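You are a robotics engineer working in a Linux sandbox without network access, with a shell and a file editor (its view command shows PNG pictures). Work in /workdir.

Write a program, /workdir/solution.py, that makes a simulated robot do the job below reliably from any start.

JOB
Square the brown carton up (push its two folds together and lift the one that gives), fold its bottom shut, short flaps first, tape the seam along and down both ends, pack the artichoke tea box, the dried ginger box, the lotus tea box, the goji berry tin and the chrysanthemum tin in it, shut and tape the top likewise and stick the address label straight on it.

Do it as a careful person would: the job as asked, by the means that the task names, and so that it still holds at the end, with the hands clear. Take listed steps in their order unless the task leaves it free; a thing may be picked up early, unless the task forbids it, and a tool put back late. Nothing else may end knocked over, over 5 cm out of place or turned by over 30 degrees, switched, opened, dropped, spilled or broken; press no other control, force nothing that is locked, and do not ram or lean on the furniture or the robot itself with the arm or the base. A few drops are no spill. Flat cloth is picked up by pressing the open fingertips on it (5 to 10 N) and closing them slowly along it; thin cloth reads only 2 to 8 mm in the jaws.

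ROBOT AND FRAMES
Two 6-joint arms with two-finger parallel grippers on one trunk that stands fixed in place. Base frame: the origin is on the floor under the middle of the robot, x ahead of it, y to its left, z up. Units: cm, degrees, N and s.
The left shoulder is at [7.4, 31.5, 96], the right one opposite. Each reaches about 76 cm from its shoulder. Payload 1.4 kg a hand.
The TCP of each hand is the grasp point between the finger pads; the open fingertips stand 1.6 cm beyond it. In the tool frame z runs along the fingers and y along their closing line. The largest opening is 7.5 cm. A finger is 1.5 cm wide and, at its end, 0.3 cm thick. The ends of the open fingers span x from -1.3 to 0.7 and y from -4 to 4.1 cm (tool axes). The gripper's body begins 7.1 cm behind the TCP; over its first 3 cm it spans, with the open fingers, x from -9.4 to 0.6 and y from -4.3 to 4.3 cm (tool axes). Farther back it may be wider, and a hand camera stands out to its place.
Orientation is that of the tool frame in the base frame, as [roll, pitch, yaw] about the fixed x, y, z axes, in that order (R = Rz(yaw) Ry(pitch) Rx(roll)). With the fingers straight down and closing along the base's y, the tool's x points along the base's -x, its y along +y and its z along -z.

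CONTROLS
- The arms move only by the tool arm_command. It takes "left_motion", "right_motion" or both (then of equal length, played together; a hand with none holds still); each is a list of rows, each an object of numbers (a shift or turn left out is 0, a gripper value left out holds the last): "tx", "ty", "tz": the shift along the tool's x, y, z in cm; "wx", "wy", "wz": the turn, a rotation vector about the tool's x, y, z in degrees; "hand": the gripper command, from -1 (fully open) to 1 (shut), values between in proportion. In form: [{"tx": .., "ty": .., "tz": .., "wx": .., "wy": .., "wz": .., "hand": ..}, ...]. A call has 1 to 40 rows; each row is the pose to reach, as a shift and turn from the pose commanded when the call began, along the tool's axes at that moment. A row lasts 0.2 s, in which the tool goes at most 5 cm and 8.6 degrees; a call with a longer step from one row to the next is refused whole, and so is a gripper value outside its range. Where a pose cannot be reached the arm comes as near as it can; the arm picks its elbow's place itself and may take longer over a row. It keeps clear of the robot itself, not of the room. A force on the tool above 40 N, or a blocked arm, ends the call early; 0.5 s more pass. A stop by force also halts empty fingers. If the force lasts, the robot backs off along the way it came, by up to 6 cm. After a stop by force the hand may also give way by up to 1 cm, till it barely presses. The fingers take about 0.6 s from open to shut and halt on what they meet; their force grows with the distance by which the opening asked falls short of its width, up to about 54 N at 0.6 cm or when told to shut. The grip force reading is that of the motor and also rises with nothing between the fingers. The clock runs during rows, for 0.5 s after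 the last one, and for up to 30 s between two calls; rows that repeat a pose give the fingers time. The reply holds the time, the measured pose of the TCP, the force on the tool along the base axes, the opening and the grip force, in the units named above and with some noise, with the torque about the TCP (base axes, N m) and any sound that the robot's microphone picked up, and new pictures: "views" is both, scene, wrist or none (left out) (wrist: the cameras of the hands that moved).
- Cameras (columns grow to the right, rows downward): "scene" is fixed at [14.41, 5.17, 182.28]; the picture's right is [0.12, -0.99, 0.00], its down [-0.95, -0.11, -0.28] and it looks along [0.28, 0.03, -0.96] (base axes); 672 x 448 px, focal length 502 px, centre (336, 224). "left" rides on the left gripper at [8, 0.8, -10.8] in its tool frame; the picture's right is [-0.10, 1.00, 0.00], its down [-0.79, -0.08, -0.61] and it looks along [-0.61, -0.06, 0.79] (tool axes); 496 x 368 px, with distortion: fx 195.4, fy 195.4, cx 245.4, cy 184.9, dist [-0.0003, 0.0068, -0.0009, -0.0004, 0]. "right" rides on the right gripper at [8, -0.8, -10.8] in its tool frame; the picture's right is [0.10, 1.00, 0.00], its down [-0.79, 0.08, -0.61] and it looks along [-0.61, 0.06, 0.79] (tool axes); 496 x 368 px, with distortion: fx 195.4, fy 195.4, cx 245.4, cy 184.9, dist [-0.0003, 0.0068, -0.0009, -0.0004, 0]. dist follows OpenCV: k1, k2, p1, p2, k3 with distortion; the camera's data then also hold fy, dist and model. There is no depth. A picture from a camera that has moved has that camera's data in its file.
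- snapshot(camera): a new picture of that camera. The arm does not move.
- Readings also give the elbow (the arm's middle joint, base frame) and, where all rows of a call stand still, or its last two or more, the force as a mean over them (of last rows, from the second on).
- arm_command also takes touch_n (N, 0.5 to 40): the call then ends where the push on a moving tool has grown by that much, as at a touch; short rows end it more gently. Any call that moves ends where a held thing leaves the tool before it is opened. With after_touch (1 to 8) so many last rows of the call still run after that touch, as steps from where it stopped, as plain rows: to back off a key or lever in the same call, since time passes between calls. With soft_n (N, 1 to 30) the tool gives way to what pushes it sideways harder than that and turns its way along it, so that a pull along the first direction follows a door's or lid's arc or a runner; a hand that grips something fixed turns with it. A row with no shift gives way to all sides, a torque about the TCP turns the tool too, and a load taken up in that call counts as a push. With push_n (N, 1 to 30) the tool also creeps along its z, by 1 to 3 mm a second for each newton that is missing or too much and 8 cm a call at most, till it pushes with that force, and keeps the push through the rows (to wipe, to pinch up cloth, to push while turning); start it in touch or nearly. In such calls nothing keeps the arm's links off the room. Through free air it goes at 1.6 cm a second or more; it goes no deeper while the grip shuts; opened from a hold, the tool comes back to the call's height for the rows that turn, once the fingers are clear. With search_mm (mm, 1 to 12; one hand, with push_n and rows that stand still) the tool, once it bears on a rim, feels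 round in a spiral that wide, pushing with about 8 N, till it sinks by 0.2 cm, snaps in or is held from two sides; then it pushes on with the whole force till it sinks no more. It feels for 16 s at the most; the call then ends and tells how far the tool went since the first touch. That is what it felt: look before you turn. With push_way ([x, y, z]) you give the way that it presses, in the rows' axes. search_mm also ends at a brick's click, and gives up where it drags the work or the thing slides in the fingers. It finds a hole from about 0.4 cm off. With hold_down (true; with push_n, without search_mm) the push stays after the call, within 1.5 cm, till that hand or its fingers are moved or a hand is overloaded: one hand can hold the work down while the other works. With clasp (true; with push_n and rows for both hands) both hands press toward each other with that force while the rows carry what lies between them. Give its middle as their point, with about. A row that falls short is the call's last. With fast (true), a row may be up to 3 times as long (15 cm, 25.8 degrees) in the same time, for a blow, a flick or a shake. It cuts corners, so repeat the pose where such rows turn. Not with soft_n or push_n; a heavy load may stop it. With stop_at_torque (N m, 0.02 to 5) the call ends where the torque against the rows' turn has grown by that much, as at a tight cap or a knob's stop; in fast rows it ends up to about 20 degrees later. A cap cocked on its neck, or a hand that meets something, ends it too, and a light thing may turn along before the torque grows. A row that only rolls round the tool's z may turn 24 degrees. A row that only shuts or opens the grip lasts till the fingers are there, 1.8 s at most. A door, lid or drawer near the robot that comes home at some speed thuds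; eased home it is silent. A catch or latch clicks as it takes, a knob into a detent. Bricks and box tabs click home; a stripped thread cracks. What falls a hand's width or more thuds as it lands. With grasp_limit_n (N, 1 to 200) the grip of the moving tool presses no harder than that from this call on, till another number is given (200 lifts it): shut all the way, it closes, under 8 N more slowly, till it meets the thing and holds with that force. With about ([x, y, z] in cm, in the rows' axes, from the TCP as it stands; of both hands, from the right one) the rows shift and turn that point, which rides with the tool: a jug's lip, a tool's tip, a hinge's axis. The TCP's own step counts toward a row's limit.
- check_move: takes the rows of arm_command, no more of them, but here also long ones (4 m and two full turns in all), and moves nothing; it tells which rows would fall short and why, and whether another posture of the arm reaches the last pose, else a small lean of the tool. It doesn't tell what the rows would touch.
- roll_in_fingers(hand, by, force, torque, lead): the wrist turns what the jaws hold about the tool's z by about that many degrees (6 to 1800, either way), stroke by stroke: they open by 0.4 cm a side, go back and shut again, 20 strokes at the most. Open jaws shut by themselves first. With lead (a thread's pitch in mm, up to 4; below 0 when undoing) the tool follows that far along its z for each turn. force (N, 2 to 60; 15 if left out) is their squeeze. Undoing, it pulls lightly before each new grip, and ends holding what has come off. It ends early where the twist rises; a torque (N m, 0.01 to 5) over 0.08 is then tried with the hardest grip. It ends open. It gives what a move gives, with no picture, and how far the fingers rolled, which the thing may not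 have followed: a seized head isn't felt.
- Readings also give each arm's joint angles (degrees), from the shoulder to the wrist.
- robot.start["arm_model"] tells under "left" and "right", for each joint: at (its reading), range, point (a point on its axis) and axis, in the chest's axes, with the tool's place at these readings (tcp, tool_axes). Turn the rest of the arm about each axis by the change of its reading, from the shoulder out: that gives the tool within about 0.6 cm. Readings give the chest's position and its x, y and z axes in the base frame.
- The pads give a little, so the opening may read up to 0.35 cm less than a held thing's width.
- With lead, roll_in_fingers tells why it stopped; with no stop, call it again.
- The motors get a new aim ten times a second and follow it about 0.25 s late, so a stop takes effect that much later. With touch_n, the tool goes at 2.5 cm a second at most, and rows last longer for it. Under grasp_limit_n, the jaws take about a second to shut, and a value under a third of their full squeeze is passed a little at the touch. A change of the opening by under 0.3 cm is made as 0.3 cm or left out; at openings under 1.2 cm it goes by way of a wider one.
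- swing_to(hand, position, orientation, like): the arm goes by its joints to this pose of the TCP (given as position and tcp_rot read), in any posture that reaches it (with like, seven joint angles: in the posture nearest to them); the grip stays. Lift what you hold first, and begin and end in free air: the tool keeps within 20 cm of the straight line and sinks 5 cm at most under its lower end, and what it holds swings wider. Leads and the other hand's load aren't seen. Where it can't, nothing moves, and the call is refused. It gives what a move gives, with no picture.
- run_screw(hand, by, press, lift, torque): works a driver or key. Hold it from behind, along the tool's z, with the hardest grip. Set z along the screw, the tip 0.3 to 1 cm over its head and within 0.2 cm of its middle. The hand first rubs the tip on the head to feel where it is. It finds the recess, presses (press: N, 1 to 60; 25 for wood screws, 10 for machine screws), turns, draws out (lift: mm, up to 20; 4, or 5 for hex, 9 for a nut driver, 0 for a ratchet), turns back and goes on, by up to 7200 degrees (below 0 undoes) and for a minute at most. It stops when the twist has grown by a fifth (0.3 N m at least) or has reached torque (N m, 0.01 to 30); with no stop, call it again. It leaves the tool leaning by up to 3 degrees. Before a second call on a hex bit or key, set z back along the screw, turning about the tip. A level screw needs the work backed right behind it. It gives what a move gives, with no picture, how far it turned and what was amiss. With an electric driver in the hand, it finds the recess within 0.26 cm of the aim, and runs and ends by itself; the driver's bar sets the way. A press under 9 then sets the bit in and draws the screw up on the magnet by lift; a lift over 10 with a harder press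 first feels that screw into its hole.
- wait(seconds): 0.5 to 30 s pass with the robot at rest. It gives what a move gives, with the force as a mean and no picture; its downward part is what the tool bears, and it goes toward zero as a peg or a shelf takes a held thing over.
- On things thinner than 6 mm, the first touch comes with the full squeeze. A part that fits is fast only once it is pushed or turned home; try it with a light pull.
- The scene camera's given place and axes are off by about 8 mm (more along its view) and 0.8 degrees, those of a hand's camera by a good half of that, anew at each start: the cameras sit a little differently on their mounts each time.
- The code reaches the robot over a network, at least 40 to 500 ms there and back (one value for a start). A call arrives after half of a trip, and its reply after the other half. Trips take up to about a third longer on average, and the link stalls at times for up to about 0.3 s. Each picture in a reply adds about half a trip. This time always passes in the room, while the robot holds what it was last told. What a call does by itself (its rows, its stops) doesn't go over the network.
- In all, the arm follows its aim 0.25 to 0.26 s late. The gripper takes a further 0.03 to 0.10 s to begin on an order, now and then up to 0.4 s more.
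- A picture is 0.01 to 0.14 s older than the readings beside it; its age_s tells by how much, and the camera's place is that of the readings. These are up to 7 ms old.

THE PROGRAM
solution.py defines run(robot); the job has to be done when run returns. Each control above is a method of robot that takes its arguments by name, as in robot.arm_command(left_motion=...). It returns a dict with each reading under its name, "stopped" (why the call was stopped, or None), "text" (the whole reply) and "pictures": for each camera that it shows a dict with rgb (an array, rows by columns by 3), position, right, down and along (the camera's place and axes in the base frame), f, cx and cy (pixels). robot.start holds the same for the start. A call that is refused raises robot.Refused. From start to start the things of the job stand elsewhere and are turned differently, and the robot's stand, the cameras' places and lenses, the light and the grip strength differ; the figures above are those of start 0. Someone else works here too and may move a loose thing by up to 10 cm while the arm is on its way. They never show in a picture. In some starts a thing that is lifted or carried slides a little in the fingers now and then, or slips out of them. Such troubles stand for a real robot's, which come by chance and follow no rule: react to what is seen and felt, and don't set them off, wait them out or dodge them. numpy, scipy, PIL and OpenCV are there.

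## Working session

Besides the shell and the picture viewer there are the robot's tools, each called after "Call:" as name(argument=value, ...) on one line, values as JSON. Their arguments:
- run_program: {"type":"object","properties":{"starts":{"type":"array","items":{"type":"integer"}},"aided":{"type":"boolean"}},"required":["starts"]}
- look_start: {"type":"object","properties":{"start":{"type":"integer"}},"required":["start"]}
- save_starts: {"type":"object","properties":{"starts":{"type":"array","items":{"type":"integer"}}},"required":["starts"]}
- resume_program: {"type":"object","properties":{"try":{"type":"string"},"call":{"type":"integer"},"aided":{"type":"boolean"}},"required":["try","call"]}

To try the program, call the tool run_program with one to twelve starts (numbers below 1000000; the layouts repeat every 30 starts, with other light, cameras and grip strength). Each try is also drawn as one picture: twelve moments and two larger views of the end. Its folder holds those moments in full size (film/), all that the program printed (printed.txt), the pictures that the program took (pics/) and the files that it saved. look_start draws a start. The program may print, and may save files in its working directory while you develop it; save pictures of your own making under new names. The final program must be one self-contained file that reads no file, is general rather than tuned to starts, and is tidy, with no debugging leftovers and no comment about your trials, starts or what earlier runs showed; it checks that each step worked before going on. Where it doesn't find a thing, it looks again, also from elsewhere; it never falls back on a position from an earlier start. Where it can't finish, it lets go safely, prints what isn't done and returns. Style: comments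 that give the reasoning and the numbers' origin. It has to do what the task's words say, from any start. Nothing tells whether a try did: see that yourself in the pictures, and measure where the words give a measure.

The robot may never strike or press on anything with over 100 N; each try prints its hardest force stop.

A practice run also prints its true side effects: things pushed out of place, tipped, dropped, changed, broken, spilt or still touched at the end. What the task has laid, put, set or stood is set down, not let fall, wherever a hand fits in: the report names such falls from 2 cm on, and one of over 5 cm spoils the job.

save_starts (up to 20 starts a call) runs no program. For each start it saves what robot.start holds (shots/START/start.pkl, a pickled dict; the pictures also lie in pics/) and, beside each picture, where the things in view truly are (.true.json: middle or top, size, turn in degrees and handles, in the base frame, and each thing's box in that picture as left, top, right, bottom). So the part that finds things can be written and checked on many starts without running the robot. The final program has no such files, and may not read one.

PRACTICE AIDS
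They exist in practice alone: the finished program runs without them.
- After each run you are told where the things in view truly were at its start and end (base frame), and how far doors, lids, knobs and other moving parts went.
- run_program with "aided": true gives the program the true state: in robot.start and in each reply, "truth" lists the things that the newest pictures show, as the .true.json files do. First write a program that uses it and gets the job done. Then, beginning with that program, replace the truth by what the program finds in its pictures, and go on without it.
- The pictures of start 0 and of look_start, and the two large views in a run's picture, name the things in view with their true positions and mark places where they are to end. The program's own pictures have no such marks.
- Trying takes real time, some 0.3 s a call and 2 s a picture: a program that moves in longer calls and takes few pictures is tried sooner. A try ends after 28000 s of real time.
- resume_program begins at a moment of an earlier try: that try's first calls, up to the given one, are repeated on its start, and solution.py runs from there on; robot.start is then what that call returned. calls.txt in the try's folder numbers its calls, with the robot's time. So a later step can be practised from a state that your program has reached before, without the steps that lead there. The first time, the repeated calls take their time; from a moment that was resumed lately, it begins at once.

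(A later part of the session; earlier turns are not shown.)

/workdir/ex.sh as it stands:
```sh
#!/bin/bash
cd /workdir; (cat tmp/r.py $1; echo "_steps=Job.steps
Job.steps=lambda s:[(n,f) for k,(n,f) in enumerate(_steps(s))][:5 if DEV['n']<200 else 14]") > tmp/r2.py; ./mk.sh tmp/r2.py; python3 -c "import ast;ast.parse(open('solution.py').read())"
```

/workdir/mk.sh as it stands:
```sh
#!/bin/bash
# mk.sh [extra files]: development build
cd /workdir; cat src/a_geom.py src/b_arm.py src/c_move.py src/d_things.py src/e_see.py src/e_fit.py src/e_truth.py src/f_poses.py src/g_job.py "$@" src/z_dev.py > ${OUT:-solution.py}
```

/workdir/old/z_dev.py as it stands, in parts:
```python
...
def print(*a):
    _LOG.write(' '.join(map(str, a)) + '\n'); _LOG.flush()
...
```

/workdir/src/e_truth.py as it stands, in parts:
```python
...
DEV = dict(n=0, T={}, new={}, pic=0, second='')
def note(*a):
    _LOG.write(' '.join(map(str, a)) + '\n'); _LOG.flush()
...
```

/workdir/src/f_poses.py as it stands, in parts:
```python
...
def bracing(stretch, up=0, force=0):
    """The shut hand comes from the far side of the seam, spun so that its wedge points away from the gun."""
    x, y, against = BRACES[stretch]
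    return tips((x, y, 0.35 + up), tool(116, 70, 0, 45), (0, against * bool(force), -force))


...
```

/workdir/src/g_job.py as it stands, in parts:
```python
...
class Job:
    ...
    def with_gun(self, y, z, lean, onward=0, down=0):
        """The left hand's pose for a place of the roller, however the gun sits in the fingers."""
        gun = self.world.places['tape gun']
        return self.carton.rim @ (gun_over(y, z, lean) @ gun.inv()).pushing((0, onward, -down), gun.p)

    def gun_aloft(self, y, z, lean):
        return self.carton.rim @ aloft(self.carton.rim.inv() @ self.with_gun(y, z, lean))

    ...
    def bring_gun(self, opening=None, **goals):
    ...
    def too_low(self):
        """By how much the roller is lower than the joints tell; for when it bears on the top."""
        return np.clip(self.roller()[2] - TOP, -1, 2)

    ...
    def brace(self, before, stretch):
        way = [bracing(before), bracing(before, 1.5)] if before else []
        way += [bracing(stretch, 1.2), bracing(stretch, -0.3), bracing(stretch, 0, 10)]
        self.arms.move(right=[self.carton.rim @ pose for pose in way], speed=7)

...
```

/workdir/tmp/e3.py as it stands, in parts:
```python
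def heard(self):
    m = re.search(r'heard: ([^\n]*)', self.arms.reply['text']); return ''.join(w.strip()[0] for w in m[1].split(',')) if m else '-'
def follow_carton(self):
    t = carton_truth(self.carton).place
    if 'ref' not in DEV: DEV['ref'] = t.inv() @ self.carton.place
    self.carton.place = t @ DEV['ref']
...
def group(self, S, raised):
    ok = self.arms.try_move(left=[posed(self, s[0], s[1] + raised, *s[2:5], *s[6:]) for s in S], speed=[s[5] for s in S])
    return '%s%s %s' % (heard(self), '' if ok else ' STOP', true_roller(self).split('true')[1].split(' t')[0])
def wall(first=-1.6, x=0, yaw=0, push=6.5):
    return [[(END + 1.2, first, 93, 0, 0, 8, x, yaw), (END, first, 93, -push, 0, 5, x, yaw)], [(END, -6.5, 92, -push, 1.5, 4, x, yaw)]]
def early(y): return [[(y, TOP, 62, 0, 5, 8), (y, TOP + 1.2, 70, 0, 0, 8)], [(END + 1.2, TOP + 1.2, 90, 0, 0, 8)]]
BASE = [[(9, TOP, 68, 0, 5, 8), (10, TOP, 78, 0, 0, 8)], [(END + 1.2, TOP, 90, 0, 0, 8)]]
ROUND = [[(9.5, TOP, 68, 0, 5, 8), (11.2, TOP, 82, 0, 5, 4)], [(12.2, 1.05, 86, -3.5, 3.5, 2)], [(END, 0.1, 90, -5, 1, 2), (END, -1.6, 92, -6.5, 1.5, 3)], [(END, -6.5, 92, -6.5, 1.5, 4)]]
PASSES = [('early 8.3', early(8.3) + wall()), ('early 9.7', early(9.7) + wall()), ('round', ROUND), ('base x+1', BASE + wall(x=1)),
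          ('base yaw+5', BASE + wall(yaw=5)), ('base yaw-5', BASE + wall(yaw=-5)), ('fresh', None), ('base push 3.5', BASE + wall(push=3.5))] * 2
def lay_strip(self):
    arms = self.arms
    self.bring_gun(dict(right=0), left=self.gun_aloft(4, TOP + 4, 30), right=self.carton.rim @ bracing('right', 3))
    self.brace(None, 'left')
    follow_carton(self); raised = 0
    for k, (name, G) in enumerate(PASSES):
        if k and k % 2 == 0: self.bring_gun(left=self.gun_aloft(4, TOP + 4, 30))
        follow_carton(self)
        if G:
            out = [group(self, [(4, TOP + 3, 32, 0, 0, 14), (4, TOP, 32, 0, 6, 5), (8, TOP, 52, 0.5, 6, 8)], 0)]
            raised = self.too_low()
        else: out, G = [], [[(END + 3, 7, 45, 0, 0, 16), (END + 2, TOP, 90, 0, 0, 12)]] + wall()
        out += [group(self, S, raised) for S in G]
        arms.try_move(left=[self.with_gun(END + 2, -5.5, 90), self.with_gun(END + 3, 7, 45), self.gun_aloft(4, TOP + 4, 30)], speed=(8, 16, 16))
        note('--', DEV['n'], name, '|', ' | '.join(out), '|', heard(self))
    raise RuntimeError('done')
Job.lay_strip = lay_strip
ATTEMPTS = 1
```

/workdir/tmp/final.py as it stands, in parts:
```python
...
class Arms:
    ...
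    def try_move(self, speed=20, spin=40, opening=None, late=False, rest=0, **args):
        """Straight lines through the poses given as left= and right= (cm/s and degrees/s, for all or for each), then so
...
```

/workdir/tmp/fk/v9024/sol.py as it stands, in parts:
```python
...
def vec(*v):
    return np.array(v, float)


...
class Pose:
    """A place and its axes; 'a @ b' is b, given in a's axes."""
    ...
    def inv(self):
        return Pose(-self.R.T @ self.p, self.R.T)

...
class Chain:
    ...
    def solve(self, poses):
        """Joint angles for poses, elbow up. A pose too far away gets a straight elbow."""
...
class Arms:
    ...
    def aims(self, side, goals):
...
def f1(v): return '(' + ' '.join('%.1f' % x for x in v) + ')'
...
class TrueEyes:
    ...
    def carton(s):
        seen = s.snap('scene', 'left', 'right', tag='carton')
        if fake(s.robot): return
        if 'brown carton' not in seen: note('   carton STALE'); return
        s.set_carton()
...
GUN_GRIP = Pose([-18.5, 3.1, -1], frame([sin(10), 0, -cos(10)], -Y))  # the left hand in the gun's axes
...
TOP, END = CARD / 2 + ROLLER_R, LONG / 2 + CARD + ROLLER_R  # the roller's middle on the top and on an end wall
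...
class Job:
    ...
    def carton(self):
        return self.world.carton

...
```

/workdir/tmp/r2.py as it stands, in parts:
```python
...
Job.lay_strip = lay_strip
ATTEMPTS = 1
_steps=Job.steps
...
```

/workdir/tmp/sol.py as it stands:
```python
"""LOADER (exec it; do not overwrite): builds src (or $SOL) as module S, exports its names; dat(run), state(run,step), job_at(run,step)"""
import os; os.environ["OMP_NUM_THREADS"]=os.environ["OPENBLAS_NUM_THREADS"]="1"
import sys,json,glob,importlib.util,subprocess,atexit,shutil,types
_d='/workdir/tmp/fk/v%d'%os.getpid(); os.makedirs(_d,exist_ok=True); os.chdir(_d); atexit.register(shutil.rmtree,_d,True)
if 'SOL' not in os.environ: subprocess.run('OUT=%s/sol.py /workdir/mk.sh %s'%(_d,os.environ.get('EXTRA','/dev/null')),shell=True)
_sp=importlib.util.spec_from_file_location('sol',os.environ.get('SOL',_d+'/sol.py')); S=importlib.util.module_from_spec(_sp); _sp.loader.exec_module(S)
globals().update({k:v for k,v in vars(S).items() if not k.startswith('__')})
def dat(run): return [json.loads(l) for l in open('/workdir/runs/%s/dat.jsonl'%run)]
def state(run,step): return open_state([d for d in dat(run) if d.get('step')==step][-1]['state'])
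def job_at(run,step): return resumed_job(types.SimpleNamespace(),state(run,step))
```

```bash
cd /workdir; cat > tmp/k1.py <<'P'
exec(open('/workdir/tmp/sol.py').read())
job=job_at('039_start104',4); a=job.arms; ch=a.chain['left']
job.world.places['tape gun']=GUN_GRIP.inv()
rim=job.carton.rim
for name,args in (('left wall',(END,-3,92)),('right wall',(-END,-3,8)),('top',(0,TOP,20)),('top50',(8,TOP,52))):
  for f in ((0,-6.5,0),(0,0,-6.5)):
    g0=job.with_gun(*args); g1=job.with_gun(*args,f[1],-f[2])
    a0,a1=a.aims('left',[g0,g1]); G=GUN_GRIP.inv()
    print(name,f,f1(rim.inv()@(a1@G).p-rim.inv()@(a0@G).p), f1(ch.solve([g0])[0]), f1(ch.solve([a1])[0]-ch.solve([a0])[0]))
for run,ns in (('047_start104',(157,158,163,164,179,180,189,190,195,196,209,210,219,220,225,226,241,242,271,272)),('046_start104',(158,159,160,161,174,175,176,177,191,192))):
  D={d['n']:d for d in dat(run) if 'r' in d}
  for n in ns:
    r=D[n]['r']; T={t['name']:t for t in r['truth']}; g=T['red tape gun']
    P=Pose(r['left_position'],Rotation.from_euler('xyz',r['left_tcp_rot'],degrees=True).as_matrix())
    print(run[:3],n,'flex',f1(rim.R.T@(vec(*g['centre'])-P@GUN_GRIP.inv()@vec(-14.1,4.9,0))),'F',f1(rim.R.T@vec(*r['left_wrist_force'])),f1(r['left_joint angles']),D[n]['extra'])
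P
python3 tmp/k1.py
```

```text
left wall (0, -6.5, 0) (-1.9 -3.5 0.7) (-7.6 67.2 64.9 -29.4 31.4 82.4) (2.4 0.3 0.6 1.6 -5.4 0.8)
left wall (0, 0, -6.5) (0.2 0.7 -5.5) (-7.6 67.2 64.9 -29.4 31.4 82.4) (0.0 2.0 0.9 -1.1 2.3 -8.5)
right wall (0, -6.5, 0) (-0.0 -8.1 1.6) (54.7 7.3 110.8 -18.0 101.6 10.2) (2.3 -0.1 -0.4 -2.3 -7.0 8.6)
right wall (0, 0, -6.5) (-5.9 1.1 -6.0) (54.7 7.3 110.8 -18.0 101.6 10.2) (-0.0 2.3 2.1 8.1 -0.2 -0.1)
top (0, -6.5, 0) (-2.4 -7.8 0.2) (26.7 6.5 103.1 -9.7 71.9 17.2) (2.3 0.0 0.3 2.5 -6.9 8.4)
top (0, 0, -6.5) (-4.9 -0.5 -5.7) (26.7 6.5 103.1 -9.7 71.9 17.2) (0.0 2.2 2.1 7.4 0.6 -1.8)
top50 (0, -6.5, 0) (-3.0 -6.4 1.7) (1.8 30.1 87.9 -19.0 42.6 45.7) (2.4 0.1 0.8 4.7 -6.2 6.1)
top50 (0, 0, -6.5) (-1.1 0.9 -4.4) (1.8 30.1 87.9 -19.0 42.6 45.7) (0.0 2.1 1.5 2.5 1.4 -6.0)
047 157 flex (-0.3 0.2 -0.0) F (4.7 13.2 -6.4) (-9.2 66.1 0.0 66.0 -31.5 28.3 83.6) ['heard: rip']
047 158 flex (-0.3 0.2 0.1) F (3.4 10.5 -5.1) (-9.0 71.6 0.0 64.9 -35.4 28.8 80.9) ['heard: rip']
047 163 flex (-0.3 0.2 0.0) F (4.8 13.5 -6.0) (-9.5 64.5 0.0 68.9 -33.2 28.6 83.8) ['heard: rip']
047 164 flex (-0.2 0.1 0.2) F (-2.9 3.2 -3.1) (-9.5 70.8 0.0 67.3 -36.2 28.8 81.1) ['heard: rip']
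047 179 flex (-0.3 0.2 0.1) F (1.2 6.6 -4.1) (-8.9 65.9 0.0 65.9 -31.1 29.2 83.6) ['heard: rip']
047 180 flex (-0.3 0.1 0.2) F (-2.9 2.5 0.0) (-8.8 71.8 0.0 65.2 -35.5 29.6 81.4) ['heard: rip']
047 189 flex (-0.3 -0.3 0.2) F (-1.0 7.8 -4.3) (-10.9 59.0 0.0 79.9 -39.7 33.0 84.3) ['heard: rip']
047 190 flex (-0.2 -0.4 0.3) F (-1.3 5.1 -2.4) (-10.7 65.3 0.0 79.3 -45.3 33.8 83.1) ['heard: rip']
047 195 flex (-0.3 -0.3 0.1) F (-3.3 2.3 -6.0) (-9.2 67.5 0.0 60.7 -26.3 26.3 81.5) ['heard: rip']
047 196 flex (-0.3 -0.4 0.1) F (-2.4 3.0 -2.1) (-9.1 73.6 0.0 59.3 -29.8 26.6 79.0) ['heard: rip']
047 209 flex (-0.3 -0.6 0.1) F (2.8 7.3 -5.4) (-10.5 64.2 0.0 69.7 -32.5 27.6 83.0) []
047 210 flex (-0.2 -0.5 0.2) F (-3.2 0.3 -3.3) (-10.5 70.0 0.0 69.2 -37.6 28.3 81.1) []
047 219 flex (-0.2 -0.4 0.1) F (-3.9 2.9 -2.4) (-10.5 64.4 0.0 69.4 -32.4 27.1 83.3) []
047 220 flex (-0.2 -0.4 0.1) F (-1.4 3.7 -2.5) (-10.3 70.1 0.0 68.7 -37.4 27.9 80.9) ['heard: snap, rip']
047 225 flex (-0.3 -0.4 0.1) F (0.6 8.0 -3.8) (-10.4 64.3 0.0 69.8 -33.6 27.1 83.7) []
047 226 flex (-0.3 -0.4 0.1) F (-1.3 3.8 -2.0) (-10.3 69.9 0.0 68.7 -36.2 27.9 80.3) ['heard: rip']
047 241 flex (-0.2 -0.4 0.1) F (3.0 7.9 -4.9) (-9.6 65.4 0.0 66.9 -31.3 28.3 83.4) ['heard: rip']
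047 242 flex (-0.2 -0.4 0.2) F (-1.6 5.1 -2.1) (-9.5 71.2 0.0 66.2 -35.6 28.9 81.1) ['heard: rip']
047 271 flex (0.0 -1.2 0.1) F (2.4 5.6 -3.8) (-11.4 65.9 0.0 67.3 -32.3 24.2 83.7) []
047 272 flex (0.0 -1.3 0.2) F (-1.9 0.3 -2.6) (-11.3 71.7 0.0 65.9 -35.6 24.6 80.3) []
046 158 flex (-0.1 -0.3 0.2) F (-1.4 -2.2 -2.8) (-10.3 67.6 0.0 61.3 -27.2 28.7 82.5) []
046 159 flex (-0.2 0.1 0.1) F (1.8 8.0 -4.5) (-9.4 66.1 0.0 65.9 -31.3 27.7 83.3) ['heard: rip']
046 160 flex (-0.2 0.1 0.3) F (-2.9 2.1 -1.4) (-9.3 67.1 0.0 65.8 -32.0 28.0 82.1) []
046 161 flex (-0.2 0.1 0.2) F (-2.2 5.1 -1.7) (-9.3 68.7 0.0 65.8 -33.5 28.2 82.1) ['heard: rip']
046 174 flex (-0.1 -0.3 0.1) F (0.1 0.3 -3.1) (-10.8 72.9 0.0 62.1 -37.5 28.1 94.7) []
046 175 flex (-0.3 0.1 0.2) F (-0.4 6.6 -3.6) (-9.9 71.6 0.0 66.1 -40.2 27.2 94.8) []
046 176 flex (-0.3 0.2 0.2) F (-2.5 2.5 -2.5) (-9.9 73.1 0.0 65.9 -41.3 27.6 93.3) []
046 177 flex (-0.3 0.0 0.1) F (-2.3 2.9 -1.8) (-9.9 74.9 0.0 65.0 -42.3 27.6 93.3) []
046 191 flex (-0.2 -0.4 -0.0) F (5.1 12.7 -8.0) (-10.4 72.8 0.0 61.3 -32.3 24.4 82.8) []
046 192 flex (-0.0 -0.4 0.1) F (-2.0 1.8 -2.8) (-10.3 74.0 0.0 61.2 -32.9 25.0 81.4) []
```

```bash
cd /workdir; python3 - <<'P'
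s=open('tmp/e3.py').read()
a=s.index('def wall('); b=s.index('Job.lay_strip')
s=s[:a]+'''def wall(first=-1.6, x=0, yaw=0, push=6.5):
    return [[(9, TOP, 68, 0, 5, 8), (10, TOP, 78, 0, 0, 8), (END + 1.2, TOP, 90, 0, 0, 8, x, yaw), (END + 1.2, first, 93, 0, 0, 8, x, yaw), (END, first, 93, -push, 0, 5, x, yaw)],
            [(END, -5.1, 92, -push, 1.5, 4, x, yaw), (END, -5.3, 92, -push, 1.5, 0.5, x, yaw)], [(END + 2, -4.8, 90, 0, 0, 8, x, yaw), (END + 2, 8, 50, 0, 0, 16)]]
PASSES = [(str(k), wall(**k)) for k in (dict(), dict(yaw=5), dict(yaw=-5), dict(push=9), dict(x=1), dict(push=5, yaw=5), dict(push=8, yaw=3, x=0.5))] * 2
def lay_strip(self):
    arms = self.arms
    self.bring_gun(dict(right=0), left=self.gun_aloft(4, TOP + 4, 30), right=self.carton.rim @ bracing('right', 3))
    self.brace(None, 'left')
    follow_carton(self); raised = 0
    for k, (name, G) in enumerate(PASSES):
        if k and k % 2 == 0: self.bring_gun(left=self.gun_aloft(4, TOP + 4, 30))
        follow_carton(self)
        out = [group(self, [(4, TOP + 3, 32, 0, 0, 14), (4, TOP, 32, 0, 6, 5), (8, TOP, 52, 0.5, 6, 8)], 0)[:3]]
        raised = self.too_low()
        for S in G:
            o = group(self, S, raised); T = DEV['T']
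            out.append(o + ' y%.0f' % (T['red tape gun']['yaw'] - T['brown carton']['yaw']) if S is not G[-1] else o[:2])
        arms.try_move(left=self.gun_aloft(4, TOP + 4, 30), speed=16)
        note('--', DEV['n'], name, '|', ' | '.join(out), '|', heard(self), T['brown carton']['centre'][:2], T['brown carton']['yaw'], T['brown carton back wall']['now'])
    raise RuntimeError('done')
'''+s[b:]
open('tmp/e4.py','w').write(s)
P
./ex.sh tmp/e4.py
```

```text
(no output)
```

Call:
resume_program(try="039_start98", call=404, aided=true)

```text
start 98: the program ran to its end; ended at 695 s after 30 calls; force stops 0; side effects: hp box front top is still touched; hp gun is still touched; picture: runs/048_start98/film.png
truly, at the start (base frame, cm): brown carton middle [46.8, 6.0, 74.2], turned -90.0 degrees; artichoke tea box middle [65.0, 36.5, 76.8], turned -90.0 degrees; brown carton inside top [42.3, 6.0, 81.8], turned -90.0 degrees; dried ginger box middle [57.6, 36.5, 76.8], turned -90.0 degrees; lotus tea box middle [50.2, 36.5, 76.8], turned -90.0 degrees; goji berry tin middle [62.8, 25.7, 76.8], turned -90.0 degrees; chrysanthemum tin middle [52.8, 25.7, 76.8], turned -90.0 degrees; address label middle [56.0, -27.0, 81.5], turned -74.0 degrees; brown carton right bottom flap middle [38.3, -12.5, 74.4], turned to -0.0 degrees (shut 90.0, open 0.0); label feeder middle [58.5, -26.3, 77.7], turned -74.0 degrees; brown carton back bottom flap middle [37.9, -9.0, 75.1], turned to 0.0 degrees (shut 90.0, open 0.0); brown carton right wall middle [46.8, -12.5, 74.4], turned to 2.0 degrees (shut 90.0, open 0.0); red tape gun middle [39.3, 34.0, 76.9], turned -90.0 degrees; brown carton back wall middle [46.8, -9.0, 75.1], turned to 178.0 degrees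 (shut 90.0, open 0.0); brown carton back top flap middle [55.7, -9.0, 75.1], turned to 0.0 degrees (shut 90.0, open 0.0)
truly, at the end (base frame, cm): brown carton middle [50.0, 0.9, 79.2], turned -125.0 degrees; address label middle [56.0, -27.0, 81.5], turned -74.0 degrees; brown carton right top flap middle [39.5, -0.8, 83.9], turned to 90.0 degrees (shut 90.0, open 0.0); red tape gun middle [41.8, 15.1, 102.4], turned -170.0 degrees; brown carton right wall middle [37.3, -3.9, 79.2], turned to 89.4 degrees (shut 90.0, open 0.0); brown carton front top flap middle [46.9, 3.1, 84.3], turned to 90.3 degrees (shut 90.0, open 0.0); brown carton back top flap middle [40.5, 7.4, 84.3], turned to 90.3 degrees (shut 90.0, open 0.0); brown carton right bottom flap middle [39.5, -0.8, 74.5], turned to 89.7 degrees (shut 90.0, open 0.0); brown carton back wall middle [37.4, 9.6, 79.2], turned to 90.6 degrees (shut 90.0, open 0.0); brown carton left top flap middle [47.9, 11.3, 83.9], turned to 90.0 degrees (shut 90.0, open 0.0); label feeder middle [58.5, -26.3, 77.7], turned -74.0 degrees; herb order board middle [57.8, 31.5, 74.4], turned -90.0 degrees; carton leaflet middle [77.8, -2.5, 87.3], turned -90.0 degrees
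truly, parts that move: brown carton right bottom flap turns from 90 (shut) to 0 (open) degrees: -0 at the start, -0 to 89.7 on the way, 89.7 at the end; brown carton back bottom flap turns from 90 (shut) to 0 (open) degrees: 0 at the start, 0 to 0 on the way, 0 at the end; brown carton right wall turns from 90 (shut) to 0 (open) degrees: 2 at the start, 2 to 89.4 on the way, 89.4 at the end; brown carton back wall turns from 90 (shut) to 0 (open) degrees: 178 at the start, 90.6 to 178 on the way, 90.6 at the end; brown carton back top flap turns from 90 (shut) to 0 (open) degrees: 0 at the start, 0 to 90.3 on the way, 90.3 at the end; brown carton right top flap turns from 90 (shut) to 0 (open) degrees: 90 at the start, 90 to 90 on the way, 90 at the end; brown carton front top flap turns from 90 (shut) to 0 (open) degrees: 89.8 at the start, 89.8 to 90.3 on the way, 90.3 at the end; brown carton left top flap turns from 90 (shut) to 0 (open) degrees: 90 at the start, 90 to 90 on the way, 90 at the end
```

```bash
cd /workdir; grep -E "^--|slid|TROUB|Error|reach" runs/048*/log.txt | cut -c1-220
```

```text
418  see tape g q0.78/119  slid(0.2 0.0 0.2 0.1 -0.8 0.0)
428  see tape g q0.76/140  slid(0.1 0.1 0.2 0.2 -1.2 0.0)
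KeyError: 'brown carton back wall'
```

```bash
cd /workdir; sed -i "s/T\['brown carton back wall'\]\['now'\]/T.get('brown carton back wall', {}).get('now')/" tmp/e4.py; ./ex.sh tmp/e4.py
```

```text
(no output)
```

Call:
resume_program(try="039_start98", call=404, aided=true)

```text
start 98: the program ran to its end; ended at 658 s after 15 calls; force stops 0; side effects: none; picture: runs/049_start98/film.png
truly, at the start (base frame, cm): brown carton middle [46.8, 6.0, 74.2], turned -90.0 degrees; artichoke tea box middle [65.0, 36.5, 76.8], turned -90.0 degrees; brown carton inside top [42.3, 6.0, 81.8], turned -90.0 degrees; dried ginger box middle [57.6, 36.5, 76.8], turned -90.0 degrees; lotus tea box middle [50.2, 36.5, 76.8], turned -90.0 degrees; goji berry tin middle [62.8, 25.7, 76.8], turned -90.0 degrees; chrysanthemum tin middle [52.8, 25.7, 76.8], turned -90.0 degrees; address label middle [56.0, -27.0, 81.5], turned -74.0 degrees; brown carton right bottom flap middle [38.3, -12.5, 74.4], turned to -0.0 degrees (shut 90.0, open 0.0); label feeder middle [58.5, -26.3, 77.7], turned -74.0 degrees; brown carton back bottom flap middle [37.9, -9.0, 75.1], turned to 0.0 degrees (shut 90.0, open 0.0); brown carton right wall middle [46.8, -12.5, 74.4], turned to 2.0 degrees (shut 90.0, open 0.0); red tape gun middle [39.3, 34.0, 76.9], turned -90.0 degrees; brown carton back wall middle [46.8, -9.0, 75.1], turned to 178.0 degrees (shut 90.0, open 0.0); brown carton back top flap middle [55.7, -9.0, 75.1], turned to 0.0 degrees (shut 90.0, open 0.0)
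truly, at the end (base frame, cm): brown carton middle [50.0, 0.8, 79.2], turned -125.0 degrees; artichoke tea box middle [44.4, 11.6, 78.4], turned -124.0 degrees; dried ginger box middle [44.1, -2.2, 76.7], turned 49.0 degrees; lotus tea box middle [50.0, 8.2, 76.7], turned 55.0 degrees; address label middle [56.0, -27.0, 81.5], turned -74.0 degrees; red tape gun middle [38.4, 34.8, 76.9], turned -89.0 degrees; brown carton back top flap middle [39.8, 7.8, 86.6], turned to 52.9 degrees (shut 90.0, open 0.0); brown carton back wall middle [37.3, 9.6, 79.2], turned to 90.6 degrees (shut 90.0, open 0.0); brown carton left top flap middle [47.9, 11.2, 84.1], turned to 87.5 degrees (shut 90.0, open 0.0); brown carton left wall middle [50.1, 14.4, 79.2], turned to 89.4 degrees (shut 90.0, open 0.0); brown carton right wall middle [37.2, -3.9, 79.2], turned to 89.4 degrees (shut 90.0, open 0.0); label feeder middle [58.5, -26.3, 77.7], turned -74.0 degrees; brown carton right top flap middle [39.4, -0.8, 84.1], turned to 87.6 degrees (shut 90.0, open 0.0); herb order board middle [57.8, 31.5, 74.4], turned -90.0 degrees; brown carton front top flap middle [47.5, 2.6, 86.7], turned to 52.0 degrees (shut 90.0, open 0.0)
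truly, parts that move: brown carton right bottom flap turns from 90 (shut) to 0 (open) degrees: -0 at the start, -0 to -0 on the way, -0 at the end; brown carton back bottom flap turns from 90 (shut) to 0 (open) degrees: 0 at the start, 0 to 0 on the way, 0 at the end; brown carton right wall turns from 90 (shut) to 0 (open) degrees: 2 at the start, 2 to 89.4 on the way, 89.4 at the end; brown carton back wall turns from 90 (shut) to 0 (open) degrees: 178 at the start, 90.6 to 178 on the way, 90.6 at the end; brown carton back top flap turns from 90 (shut) to 0 (open) degrees: 0 at the start, 0 to 90.3 on the way, 52.9 at the end; brown carton right top flap turns from 90 (shut) to 0 (open) degrees: 90 at the start, 87.6 to 90 on the way, 87.6 at the end; brown carton front top flap turns from 90 (shut) to 0 (open) degrees: 89.8 at the start, 52 to 89.9 on the way, 52 at the end; brown carton left top flap turns from 90 (shut) to 0 (open) degrees: 90 at the start, 87.5 to 90 on the way, 87.5 at the end
```

```bash
cd /workdir; grep -E "^--|slid|TROUB|Error|reach" runs/049*/log.txt | cut -c1-220
```

```text
TROUBLE an arm was held up
```

```bash
cd /workdir; cat runs/049*/log.txt | cut -c1-330 | head -30; sed -n 402,420p runs/049*/calls.txt; head -12 runs/048*/log.txt | cut -c1-200
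```

```text
resumed 039_start98 clock 636.1, was 636.1
== 13 taping the top: call 405, clock 637, cpu 0.0
408  see tape g q0.94/207  (34.7 19.5 76.9 -88.6) D(0.4 0.1 0.0 0.6)
409 round |l(0.1 0.0 0.3) w5.00 |r(0.2 0.1 0.4) w3.20 D(0.4 0.5 0.1) t90  tape gun
411  see tape g q0.88/169  (34.7 19.5 76.9 -88.7) D(0.4 0.1 0.0 0.7)
   >> 414 stopped in row 6 (left hand): the held thing left the tool; the commanded pose is now the measured one
TROUBLE an arm was held up
GAVE UP an arm was held up clock 650
402 632.6 s snapshot
403 632.7 s snapshot
404 636.1 s wait
405 637.1 s wait
406 641.4 s arm_command
407 641.4 s snapshot
408 641.6 s snapshot
409 644.7 s arm_command
410 644.8 s snapshot
411 644.9 s snapshot
412 646.8 s arm_command
413 648.0 s arm_command
414 650.2 s arm_command
415 650.3 s snapshot
416 652.3 s arm_command
417 653.1 s swing_to
418 654.0 s swing_to
419 658.2 s arm_command
resumed 039_start98 clock 636.1, was 636.1
== 13 taping the top: call 405, clock 637, cpu 0.0
408  see tape g q0.94/207  (34.7 19.5 76.9 -88.6) D(0.4 0.1 0.0 0.6)
409 round |l(0.1 -0.1 0.2) w5.00 |r(0.2 0.1 0.4) w3.20 D(0.4 0.5 0.1) t90  tape gun
411  see tape g q0.88/168  (34.7 19.5 76.9 -88.8) D(0.4 0.1 0.0 0.8)
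418  see carton q0.80/225  (43.1 5.1 -34.9) sh90 f[90,90,90,90] D(0.4 0.5 -0.1) t90 
418  see tape g q0.78/119  slid(0.2 0.0 0.2 0.1 -0.8 0.0)
   >> 420  heard: rip, rip, rip, snap
424  see carton q0.76/217 0/4 (43.2 5.1 -35.3) sh89 f[90,90,90,90] D(0.3 0.5 0.3) t90 
428  see carton q0.78/209  (43.2 5.1 -35.1) sh90 f[90,90,90,90] D(0.3 0.5 0.1) t90 
428  see tape g q0.76/140  slid(0.1 0.1 0.2 0.2 -1.2 0.0)
   >> 430  heard: rip, rip
```

```bash
cd /workdir; sed -i "s/^ATTEMPTS = 1/ATTEMPTS = 3/" tmp/e4.py; ./ex.sh tmp/e4.py
```

```text
(no output)
```

Call:
resume_program(try="039_start98", call=404, aided=true)

```text
start 98: the program ran to its end; ended at 919 s after 119 calls; force stops 0; side effects: hp box front top is still touched; hp gun is still touched; picture: runs/050_start98/film.png
truly, at the start (base frame, cm): brown carton middle [46.8, 6.0, 74.2], turned -90.0 degrees; artichoke tea box middle [65.0, 36.5, 76.8], turned -90.0 degrees; brown carton inside top [42.3, 6.0, 81.8], turned -90.0 degrees; dried ginger box middle [57.6, 36.5, 76.8], turned -90.0 degrees; lotus tea box middle [50.2, 36.5, 76.8], turned -90.0 degrees; goji berry tin middle [62.8, 25.7, 76.8], turned -90.0 degrees; chrysanthemum tin middle [52.8, 25.7, 76.8], turned -90.0 degrees; address label middle [56.0, -27.0, 81.5], turned -74.0 degrees; brown carton right bottom flap middle [38.3, -12.5, 74.4], turned to -0.0 degrees (shut 90.0, open 0.0); label feeder middle [58.5, -26.3, 77.7], turned -74.0 degrees; brown carton back bottom flap middle [37.9, -9.0, 75.1], turned to 0.0 degrees (shut 90.0, open 0.0); brown carton right wall middle [46.8, -12.5, 74.4], turned to 2.0 degrees (shut 90.0, open 0.0); red tape gun middle [39.3, 34.0, 76.9], turned -90.0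 degrees; brown carton back wall middle [46.8, -9.0, 75.1], turned to 178.0 degrees (shut 90.0, open 0.0); brown carton back top flap middle [55.7, -9.0, 75.1], turned to 0.0 degrees (shut 90.0, open 0.0)
truly, at the end (base frame, cm): brown carton middle [49.8, 0.5, 79.2], turned -125.0 degrees; address label middle [56.0, -27.0, 81.5], turned -74.0 degrees; brown carton right top flap middle [39.1, -1.2, 83.9], turned to 90.0 degrees (shut 90.0, open 0.0); brown carton right wall middle [37.0, -4.3, 79.2], turned to 89.2 degrees (shut 90.0, open 0.0); brown carton front top flap middle [46.6, 2.7, 84.3], turned to 90.3 degrees (shut 90.0, open 0.0); red tape gun middle [41.5, 15.2, 102.4], turned -169.0 degrees; brown carton back top flap middle [40.2, 7.0, 84.3], turned to 90.1 degrees (shut 90.0, open 0.0); brown carton right bottom flap middle [39.1, -1.2, 74.5], turned to 89.7 degrees (shut 90.0, open 0.0); brown carton back wall middle [37.1, 9.2, 79.2], turned to 90.8 degrees (shut 90.0, open 0.0); brown carton left top flap middle [47.7, 10.9, 83.9], turned to 90.0 degrees (shut 90.0, open 0.0); brown carton left wall middle [49.8, 14.0, 79.2], turned to 89.2 degrees (shut 90.0, open 0.0); label feeder middle [58.5, -26.3, 77.7], turned -74.0 degrees; herb order board middle [57.8, 31.5, 74.4], turned -90.0 degrees; carton leaflet middle [77.8, -2.5, 87.3], turned -90.0 degrees
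truly, parts that move: brown carton right bottom flap turns from 90 (shut) to 0 (open) degrees: -0 at the start, -0 to 89.7 on the way, 89.7 at the end; brown carton back bottom flap turns from 90 (shut) to 0 (open) degrees: 0 at the start, 0 to 0 on the way, 0 at the end; brown carton right wall turns from 90 (shut) to 0 (open) degrees: 2 at the start, 2 to 89.4 on the way, 89.2 at the end; brown carton back wall turns from 90 (shut) to 0 (open) degrees: 178 at the start, 90.6 to 178 on the way, 90.8 at the end; brown carton back top flap turns from 90 (shut) to 0 (open) degrees: 0 at the start, 0 to 90.3 on the way, 90.1 at the end; brown carton right top flap turns from 90 (shut) to 0 (open) degrees: 90 at the start, 90 to 90 on the way, 90 at the end; brown carton front top flap turns from 90 (shut) to 0 (open) degrees: 89.8 at the start, 89.8 to 90.3 on the way, 90.3 at the end; brown carton left top flap turns from 90 (shut) to 0 (open) degrees: 90 at the start, 90 to 90 on the way, 90 at the end
```

```bash
cd /workdir; grep -E "^--|slid|TROUB|Error|reach" runs/050*/log.txt | cut -c1-220
```

```text
418  see tape g q0.78/117  slid(0.1 0.0 0.2 0.0 -0.8 0.1)
428  see tape g q0.76/142  slid(0.1 0.0 0.2 -0.0 -1.1 0.1)
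-- 434 {} | rr  | r (-0.7 12.6 -1.9) 92 y-1 | rsr (-0.6 12.6 -5.7) 90 y-1 | s  | - [50.0, 0.9] -125.0 None
-- 439 {'yaw': 5} | rr  | r (-1.9 12.6 -1.7) 92 y3 | rsr (-1.9 12.6 -5.8) 90 y4 | s  | - [50.0, 0.9] -125.0 None
443  see tape g q0.74/142  slid(0.1 0.0 0.2 -0.0 -1.0 0.3)
-- 448 {'yaw': -5} | rr  | r (0.6 12.5 -1.7) 92 y-6 | rsr (1.4 12.5 -6.1) 89 y-6 | s  | - [50.0, 0.9] -125.0 None
-- 453 {'push': 9} | rr  | r (-0.8 12.6 -1.6) 92 y-2 | rsr (-0.6 12.6 -5.5) 91 y-1 | s  | - [50.0, 0.8] -125.0 None
457  see tape g q0.73/143  slid(0.1 0.0 0.3 -0.1 -1.0 0.5)
-- 462 {'x': 1} | rr  | r (0.2 12.6 -1.9) 91 y-1 | rsr (1.0 12.5 -6.0) 89 y-1 | s  | - [50.0, 0.8] -125.0 None
-- 467 {'push': 5, 'yaw': 5} | rr  | r (-2.0 12.6 -1.7) 92 y3 | rsr (-1.9 12.6 -5.8) 90 y4 | s  | - [50.0, 0.8] -125.0 None
471  see tape g q0.81/140  slid(0.4 0.0 0.3 0.1 -4.5 0.9)
-- 476 {'push': 8, 'yaw': 3, 'x': 0.5} | rr  | r (-1.0 12.7 -1.7) 92 y1 | rsr (-1.0 12.6 -5.5) 91 y1 | s  | - [49.9, 0.7] -125.0 None
-- 481 {} | rr  | r (-0.6 12.6 -1.7) 92 y1 | rsr (-0.5 12.6 -5.8) 90 y2 | s  | - [49.9, 0.7] -125.0 None
485  see tape g q0.80/148  slid(0.5 0.0 0.4 0.2 -6.1 1.0)
-- 490 {'yaw': 5} | rr  | r (-1.9 12.6 -1.6) 92 y4 | rsr (-2.0 12.6 -5.6) 91 y4 | s  | - [49.9, 0.7] -125.0 None
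-- 495 {'yaw': -5} | rr  | r (0.5 12.6 -1.7) 93 y-6 | rsr (0.8 12.5 -5.5) 91 y-5 | s  | - [49.9, 0.7] -125.0 None
499  see tape g q0.79/146  slid(0.5 0.0 0.3 0.2 -6.5 0.8)
-- 504 {'push': 9} | rr  | r (-0.7 12.6 -1.7) 93 y-1 | rsr (-0.5 12.6 -5.5) 91 y-1 | s  | - [49.8, 0.6] -125.0 None
-- 509 {'x': 1} | rr  | r (0.3 12.5 -1.5) 91 y1 | rsr (1.0 12.6 -5.6) 90 y1 | s  | - [49.8, 0.6] -125.0 None
513  see tape g q0.78/146  slid(0.9 0.0 0.5 0.2 -7.6 0.9)
-- 518 {'push': 5, 'yaw': 5} | rr  | r (-2.0 12.6 -1.5) 93 y4 | rsr (-1.4 12.7 -6.1) 89 y4 | s  | - [49.8, 0.6] -125.0 None
-- 523 {'push': 8, 'yaw': 3, 'x': 0.5} | rr  | r (-1.3 12.5 -1.6) 93 y1 | rsr (-1.2 12.6 -5.7) 90 y2 | s  | - [49.8, 0.5] -125.0 None
    raise RuntimeError('done')
RuntimeError: done
```

```bash
cd /workdir; for r in runs/039_* runs/038_* runs/037_*; do echo -n "$r: "; grep -E "^== (4|13) |ran left|heard|tail left" $r/log.txt | awk '/^== /{printf " || "} /heard/{sub(/.*heard: /,""); gsub(/rip/,"r"); gsub(/snap/,"s"); gsub(/, /,""); last=$0} /ran left/{printf "%s ", last; last=""} /tail left/{printf "[%s] ", $3} END{print ""}'; done
```

```text
runs/039_start100:  || s [655555555553000]  || rrsrs [988888887888888] 
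runs/039_start102:  || s [654445555553000]  || rrrsrs [988788887888899] 
runs/039_start104:  || s [000000000000000] [100000000000000] s [000000000000000] [000000000000000] s [311121112222000] [654455555553000]  || s [000000001788889] [000000003888788] rrrsrs [988888788888888] 
runs/039_start105:  || s [765455454554000]  || rrsrs [988898888877887] 
runs/039_start108:  || s [776666666664000]  || rrsrs [887877787777788] 
runs/039_start109:  || s [877777777773000]  || rsrs [988877777776777] 
runs/039_start110:  || s [877677677784000]  || rrsrs [987888887777777] 
runs/039_start91:  || s [976666767775000]  || rrrsrs [988888788777778] 
runs/039_start92:  || s [977700000000000] [866600000000000] [977700000000000] s [766400000000000] [655100000000000] s [877676777676000]  || s [998877777777787] 
runs/039_start93: 
runs/039_start97:  || s [878888887775000]  || s [988887777877878] 
runs/039_start98:  || s [755555455553000]  || s [000000003777788] [000000001788888] srsrs [000000027788888] [000000277777887] srsrs [000277777888889] [000277777777788] rsrs [977778877777888] 
runs/038_start78: 
runs/037_start62: 
runs/037_start73: 
runs/037_start78: 
runs/037_start81: 
```

```bash
cd /workdir; python3 - <<'P'
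s=open('tmp/e4.py').read()
a=s.index('def wall('); b=s.index('def lay_strip')
s=s[:a]+'''def wall(first=-1.6, x=0, yaw=0, push=6.5, two=0):
    return [[(9, TOP, 68, 0, 5, 8), (10, TOP, 78, 0, 0, 8), (END + 1.2, TOP, 90, 0, 0, 8, x, yaw), (END + 1.2, first, 93, 0, 0, 8, x, yaw)],
            [(END - 0.2, first, 93, 0, 0, 4, x, yaw)] * two + [(END, first, 93, -push, 0, 5, x, yaw)], [(END, -3.2, 93, -push, 1.5, 4, x, yaw)],
            [(END, -5.1, 92, -push, 1.5, 4, x, yaw), (END, -5.3, 92, -push, 1.5, 0.5, x, yaw)], [(END + 2, -4.8, 90, 0, 0, 8, x, yaw), (END + 2, 8, 50, 0, 0, 16)]]
PASSES = [(str(k), wall(**k)) for k in (dict(), dict(two=1), dict(two=1, yaw=-4), dict(two=1, yaw=5), dict(two=1, push=9))] * 3
'''+s[b:].replace("out.append(o + ' y%.0f' % (T['red tape gun']['yaw'] - T['brown carton']['yaw']) if S is not G[-1] else o[:2])","out.append(o + ' y%.0f' % (T['red tape gun']['yaw'] - T['brown carton']['yaw']) if S is G[1] or S is G[3] else o.split()[0])")
open('tmp/e5.py','w').write(s)
P
./ex.sh tmp/e5.py
```

```text
(no output)
```

Call:
resume_program(try="039_start104", call=128, aided=true)

```text
start 104: the program ran to its end; ended at 418 s after 89 calls; force stops 0; side effects: none; picture: runs/051_start104/film.png
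truly, at the start (base frame, cm): brown carton middle [41.4, 4.5, 74.2], turned -88.0 degrees; artichoke tea box middle [65.0, 36.5, 76.8], turned -90.0 degrees; brown carton inside top [36.9, 4.4, 81.8], turned -88.0 degrees; dried ginger box middle [57.6, 36.5, 76.8], turned -90.0 degrees; lotus tea box middle [50.2, 36.5, 76.8], turned -90.0 degrees; goji berry tin middle [62.8, 25.7, 76.8], turned -90.0 degrees; chrysanthemum tin middle [52.8, 25.7, 76.8], turned -90.0 degrees; address label middle [55.2, -31.3, 81.5], turned -78.0 degrees; red tape gun middle [39.3, 34.0, 76.9], turned -90.0 degrees; brown carton back bottom flap middle [33.1, -10.8, 75.1], turned to 0.0 degrees (shut 90.0, open 0.0); brown carton front bottom flap middle [32.5, 4.2, 74.2], turned to 0.0 degrees (shut 90.0, open 0.0); brown carton left bottom flap middle [32.8, 7.7, 74.8], turned to 0.0 degrees (shut 90.0, open 0.0); brown carton back wall middle [42.0, -10.4, 75.1], turned to 178.0 degrees (shut 90.0, open 0.0); brown carton left wall middle [41.3, 8.0, 74.8], turned to 2.0 degrees (shut 90.0, open 0.0); herb order board middle [57.8, 31.5, 74.4], turned -90.0 degrees; brown carton back top flap middle [50.8, -10.1, 75.1], turned to 0.0 degrees (shut 90.0, open 0.0)
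truly, at the end (base frame, cm): brown carton middle [39.1, 2.4, 86.6], turned -133.0 degrees; artichoke tea box middle [65.0, 36.5, 76.8], turned -90.0 degrees; brown carton inside top [44.7, -2.8, 91.1], turned -133.0 degrees; dried ginger box middle [57.6, 36.5, 76.8], turned -90.0 degrees; lotus tea box middle [50.2, 36.4, 76.8], turned -90.0 degrees; goji berry tin middle [63.0, 25.6, 76.8], turned -90.0 degrees; chrysanthemum tin middle [57.6, 26.0, 76.8], turned -94.0 degrees; address label middle [55.2, -31.3, 81.5], turned -78.0 degrees; brown carton right wall middle [37.0, -11.2, 86.6], turned to 88.5 degrees (shut 90.0, open 0.0); red tape gun middle [43.1, 31.7, 77.0], turned -115.0 degrees; brown carton right bottom flap middle [39.7, -8.4, 91.5], turned to 88.0 degrees (shut 90.0, open 0.0); brown carton right top flap middle [37.0, -11.1, 78.2], turned to 0.0 degrees (shut 90.0, open 0.0); brown carton back bottom flap middle [48.0, -6.3, 94.2], turned to 49.4 degrees (shut 90.0, open 0.0); brown carton back wall middle [50.1, -8.3, 86.6], turned to 91.5 degrees (shut 90.0, open 0.0); label feeder middle [57.8, -30.7, 77.7], turned -78.0 degrees; brown carton front bottom flap middle [41.3, 0.4, 94.0], turned to 52.8 degrees (shut 90.0, open 0.0)
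truly, parts that move: brown carton back bottom flap turns from 90 (shut) to 0 (open) degrees: 0 at the start, 0 to 90.3 on the way, 49.4 at the end; brown carton front bottom flap turns from 90 (shut) to 0 (open) degrees: 0 at the start, 0 to 90.3 on the way, 52.8 at the end; brown carton left bottom flap turns from 90 (shut) to 0 (open) degrees: 0 at the start, 0 to 90 on the way, 88.2 at the end; brown carton back wall turns from 90 (shut) to 0 (open) degrees: 178 at the start, 91.5 to 178 on the way, 91.5 at the end; brown carton left wall turns from 90 (shut) to 0 (open) degrees: 2 at the start, 2 to 88.5 on the way, 88.5 at the end; brown carton back top flap turns from 90 (shut) to 0 (open) degrees: 0 at the start, 0 to 0 on the way, 0 at the end; brown carton right bottom flap turns from 90 (shut) to 0 (open) degrees: 90 at the start, 88 to 90 on the way, 88 at the end; brown carton right wall turns from 90 (shut) to 0 (open) degrees: 88 at the start, 88 to 88.5 on the way, 88.5 at the end
```

```bash
cd /workdir; grep -E "^--|slid|TROUB|Error|reach" runs/051*/log.txt | cut -c1-220
```

```text
TROUBLE an arm cannot get where it has to go
TROUBLE the tape gun has slipped out
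TROUBLE the tape gun does not stay in place
```

```bash
cd /workdir; cat runs/051*/log.txt | cut -c1-260 | head -70
```

```text
resumed 039_start104 clock 247.5, was 247.5
== 4 taping the bottom: call 129, clock 249, cpu 0.0
132  see tape g q0.94/213  (34.8 19.2 76.9 -91.4) D(-0.4 0.7 0.0 1.4)
133 round |l(0.1 0.1 0.3) w4.98 |r(0.2 0.4 0.4) w3.19 D(-0.5 1.0 2.5) t90  tape gun
135  see tape g q0.86/176  (34.7 19.2 76.9 -91.6) D(-0.3 0.7 0.0 1.6)
   >> 139 stopped in row 7 (left hand): the held thing left the tool; the commanded pose is now the measured one
ASTRAY {'left'}
ASTRAY {'left'}
TROUBLE an arm cannot get where it has to go
TROUBLE the tape gun has slipped out
154  see carton q0.73/341 1/3 (44.7 -2.1 -47.4) sh88 f[52,90,51,90] D(-0.6 0.8 1.4) t90 bbf=53 fbf=53 lbf=88 rbf=88
158  see carton q0.73/305  (44.7 -2.1 -47.6) sh88 f[53,90,53,90] D(-0.6 0.8 1.6) t90 bbf=53 fbf=53 lbf=88 rbf=88
159 near90 |l(-0.4 -0.4 0.0) |r(-0.4 -0.0 0.2) w3.19 D(-0.0 1.0 1.6) t90 bbf=51 6.5
165  see carton q0.79/333 0/4 (45.2 -2.3 -47.5) sh87 f[90,90,48,90] D(-0.5 0.8 1.5) t90 bbf=50
166 far90 |l(-0.0 -0.2 0.5) |r(-0.0 -0.1 0.2) w3.19 D(-0.7 0.7 1.5) t90  6.5
170  see carton q0.83/292 0/4 (44.9 -2.3 -46.7) sh87 f[90,90,90,90] D(-0.5 0.9 0.7) t90 
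173  see tape g q0.95/203 2/3 (33.0 20.4 76.9 -116.7) D(-0.3 0.6 0.1 1.7)
174 round |l(0.1 0.2 2.2) w4.96 |r(0.3 0.0 0.4) w3.19 D(-0.5 0.9 0.8) t90  tape gun
179  see tape g q0.90/180  (33.0 20.4 76.9 -116.6) D(-0.3 0.6 0.1 1.6)
182  see tape g q0.96/205  (32.9 20.4 76.9 -116.8) D(-0.2 0.6 0.1 1.8)
183 round |l(0.0 0.2 2.2) w4.96 D(0.2 -0.6 4.0) t90 bbf=49 fbf=53 lbf=88 rbf=88 tape gun
188  see tape g q0.90/181  (33.0 20.4 76.9 -116.6) D(-0.3 0.6 0.1 1.6)
191  see tape g q0.95/205  (32.9 20.4 76.9 -116.7) D(-0.2 0.6 0.1 1.7)
192 round |l(0.1 0.2 2.3) w4.96 D(0.2 -0.6 4.0) t90 bbf=49 fbf=53 lbf=88 rbf=88 tape gun
197  see tape g q0.88/182  (33.0 20.4 76.9 -116.6) D(-0.3 0.6 0.1 1.6)
200  see tape g q0.95/204  (32.9 20.4 76.9 -116.6) D(-0.2 0.6 0.1 1.6)
201 round |l(0.0 0.1 2.3) w4.96 D(0.2 -0.6 4.1) t90 bbf=49 fbf=53 lbf=88 rbf=88 tape gun
206  see tape g q0.89/181  (32.9 20.4 76.9 -116.6) D(-0.2 0.6 0.1 1.6)
209  see tape g q0.95/209  (32.9 20.4 76.9 -116.6) D(-0.2 0.6 0.1 1.6)
210 round |l(0.1 0.2 2.3) w4.96 D(0.2 -0.6 4.2) t90 bbf=49 fbf=53 lbf=88 rbf=88 tape gun
215  see tape g q0.89/182  (32.9 20.4 76.9 -116.6) D(-0.2 0.6 0.1 1.6)
TROUBLE the tape gun does not stay in place
GAVE UP the tape gun does not stay in place clock 413
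```

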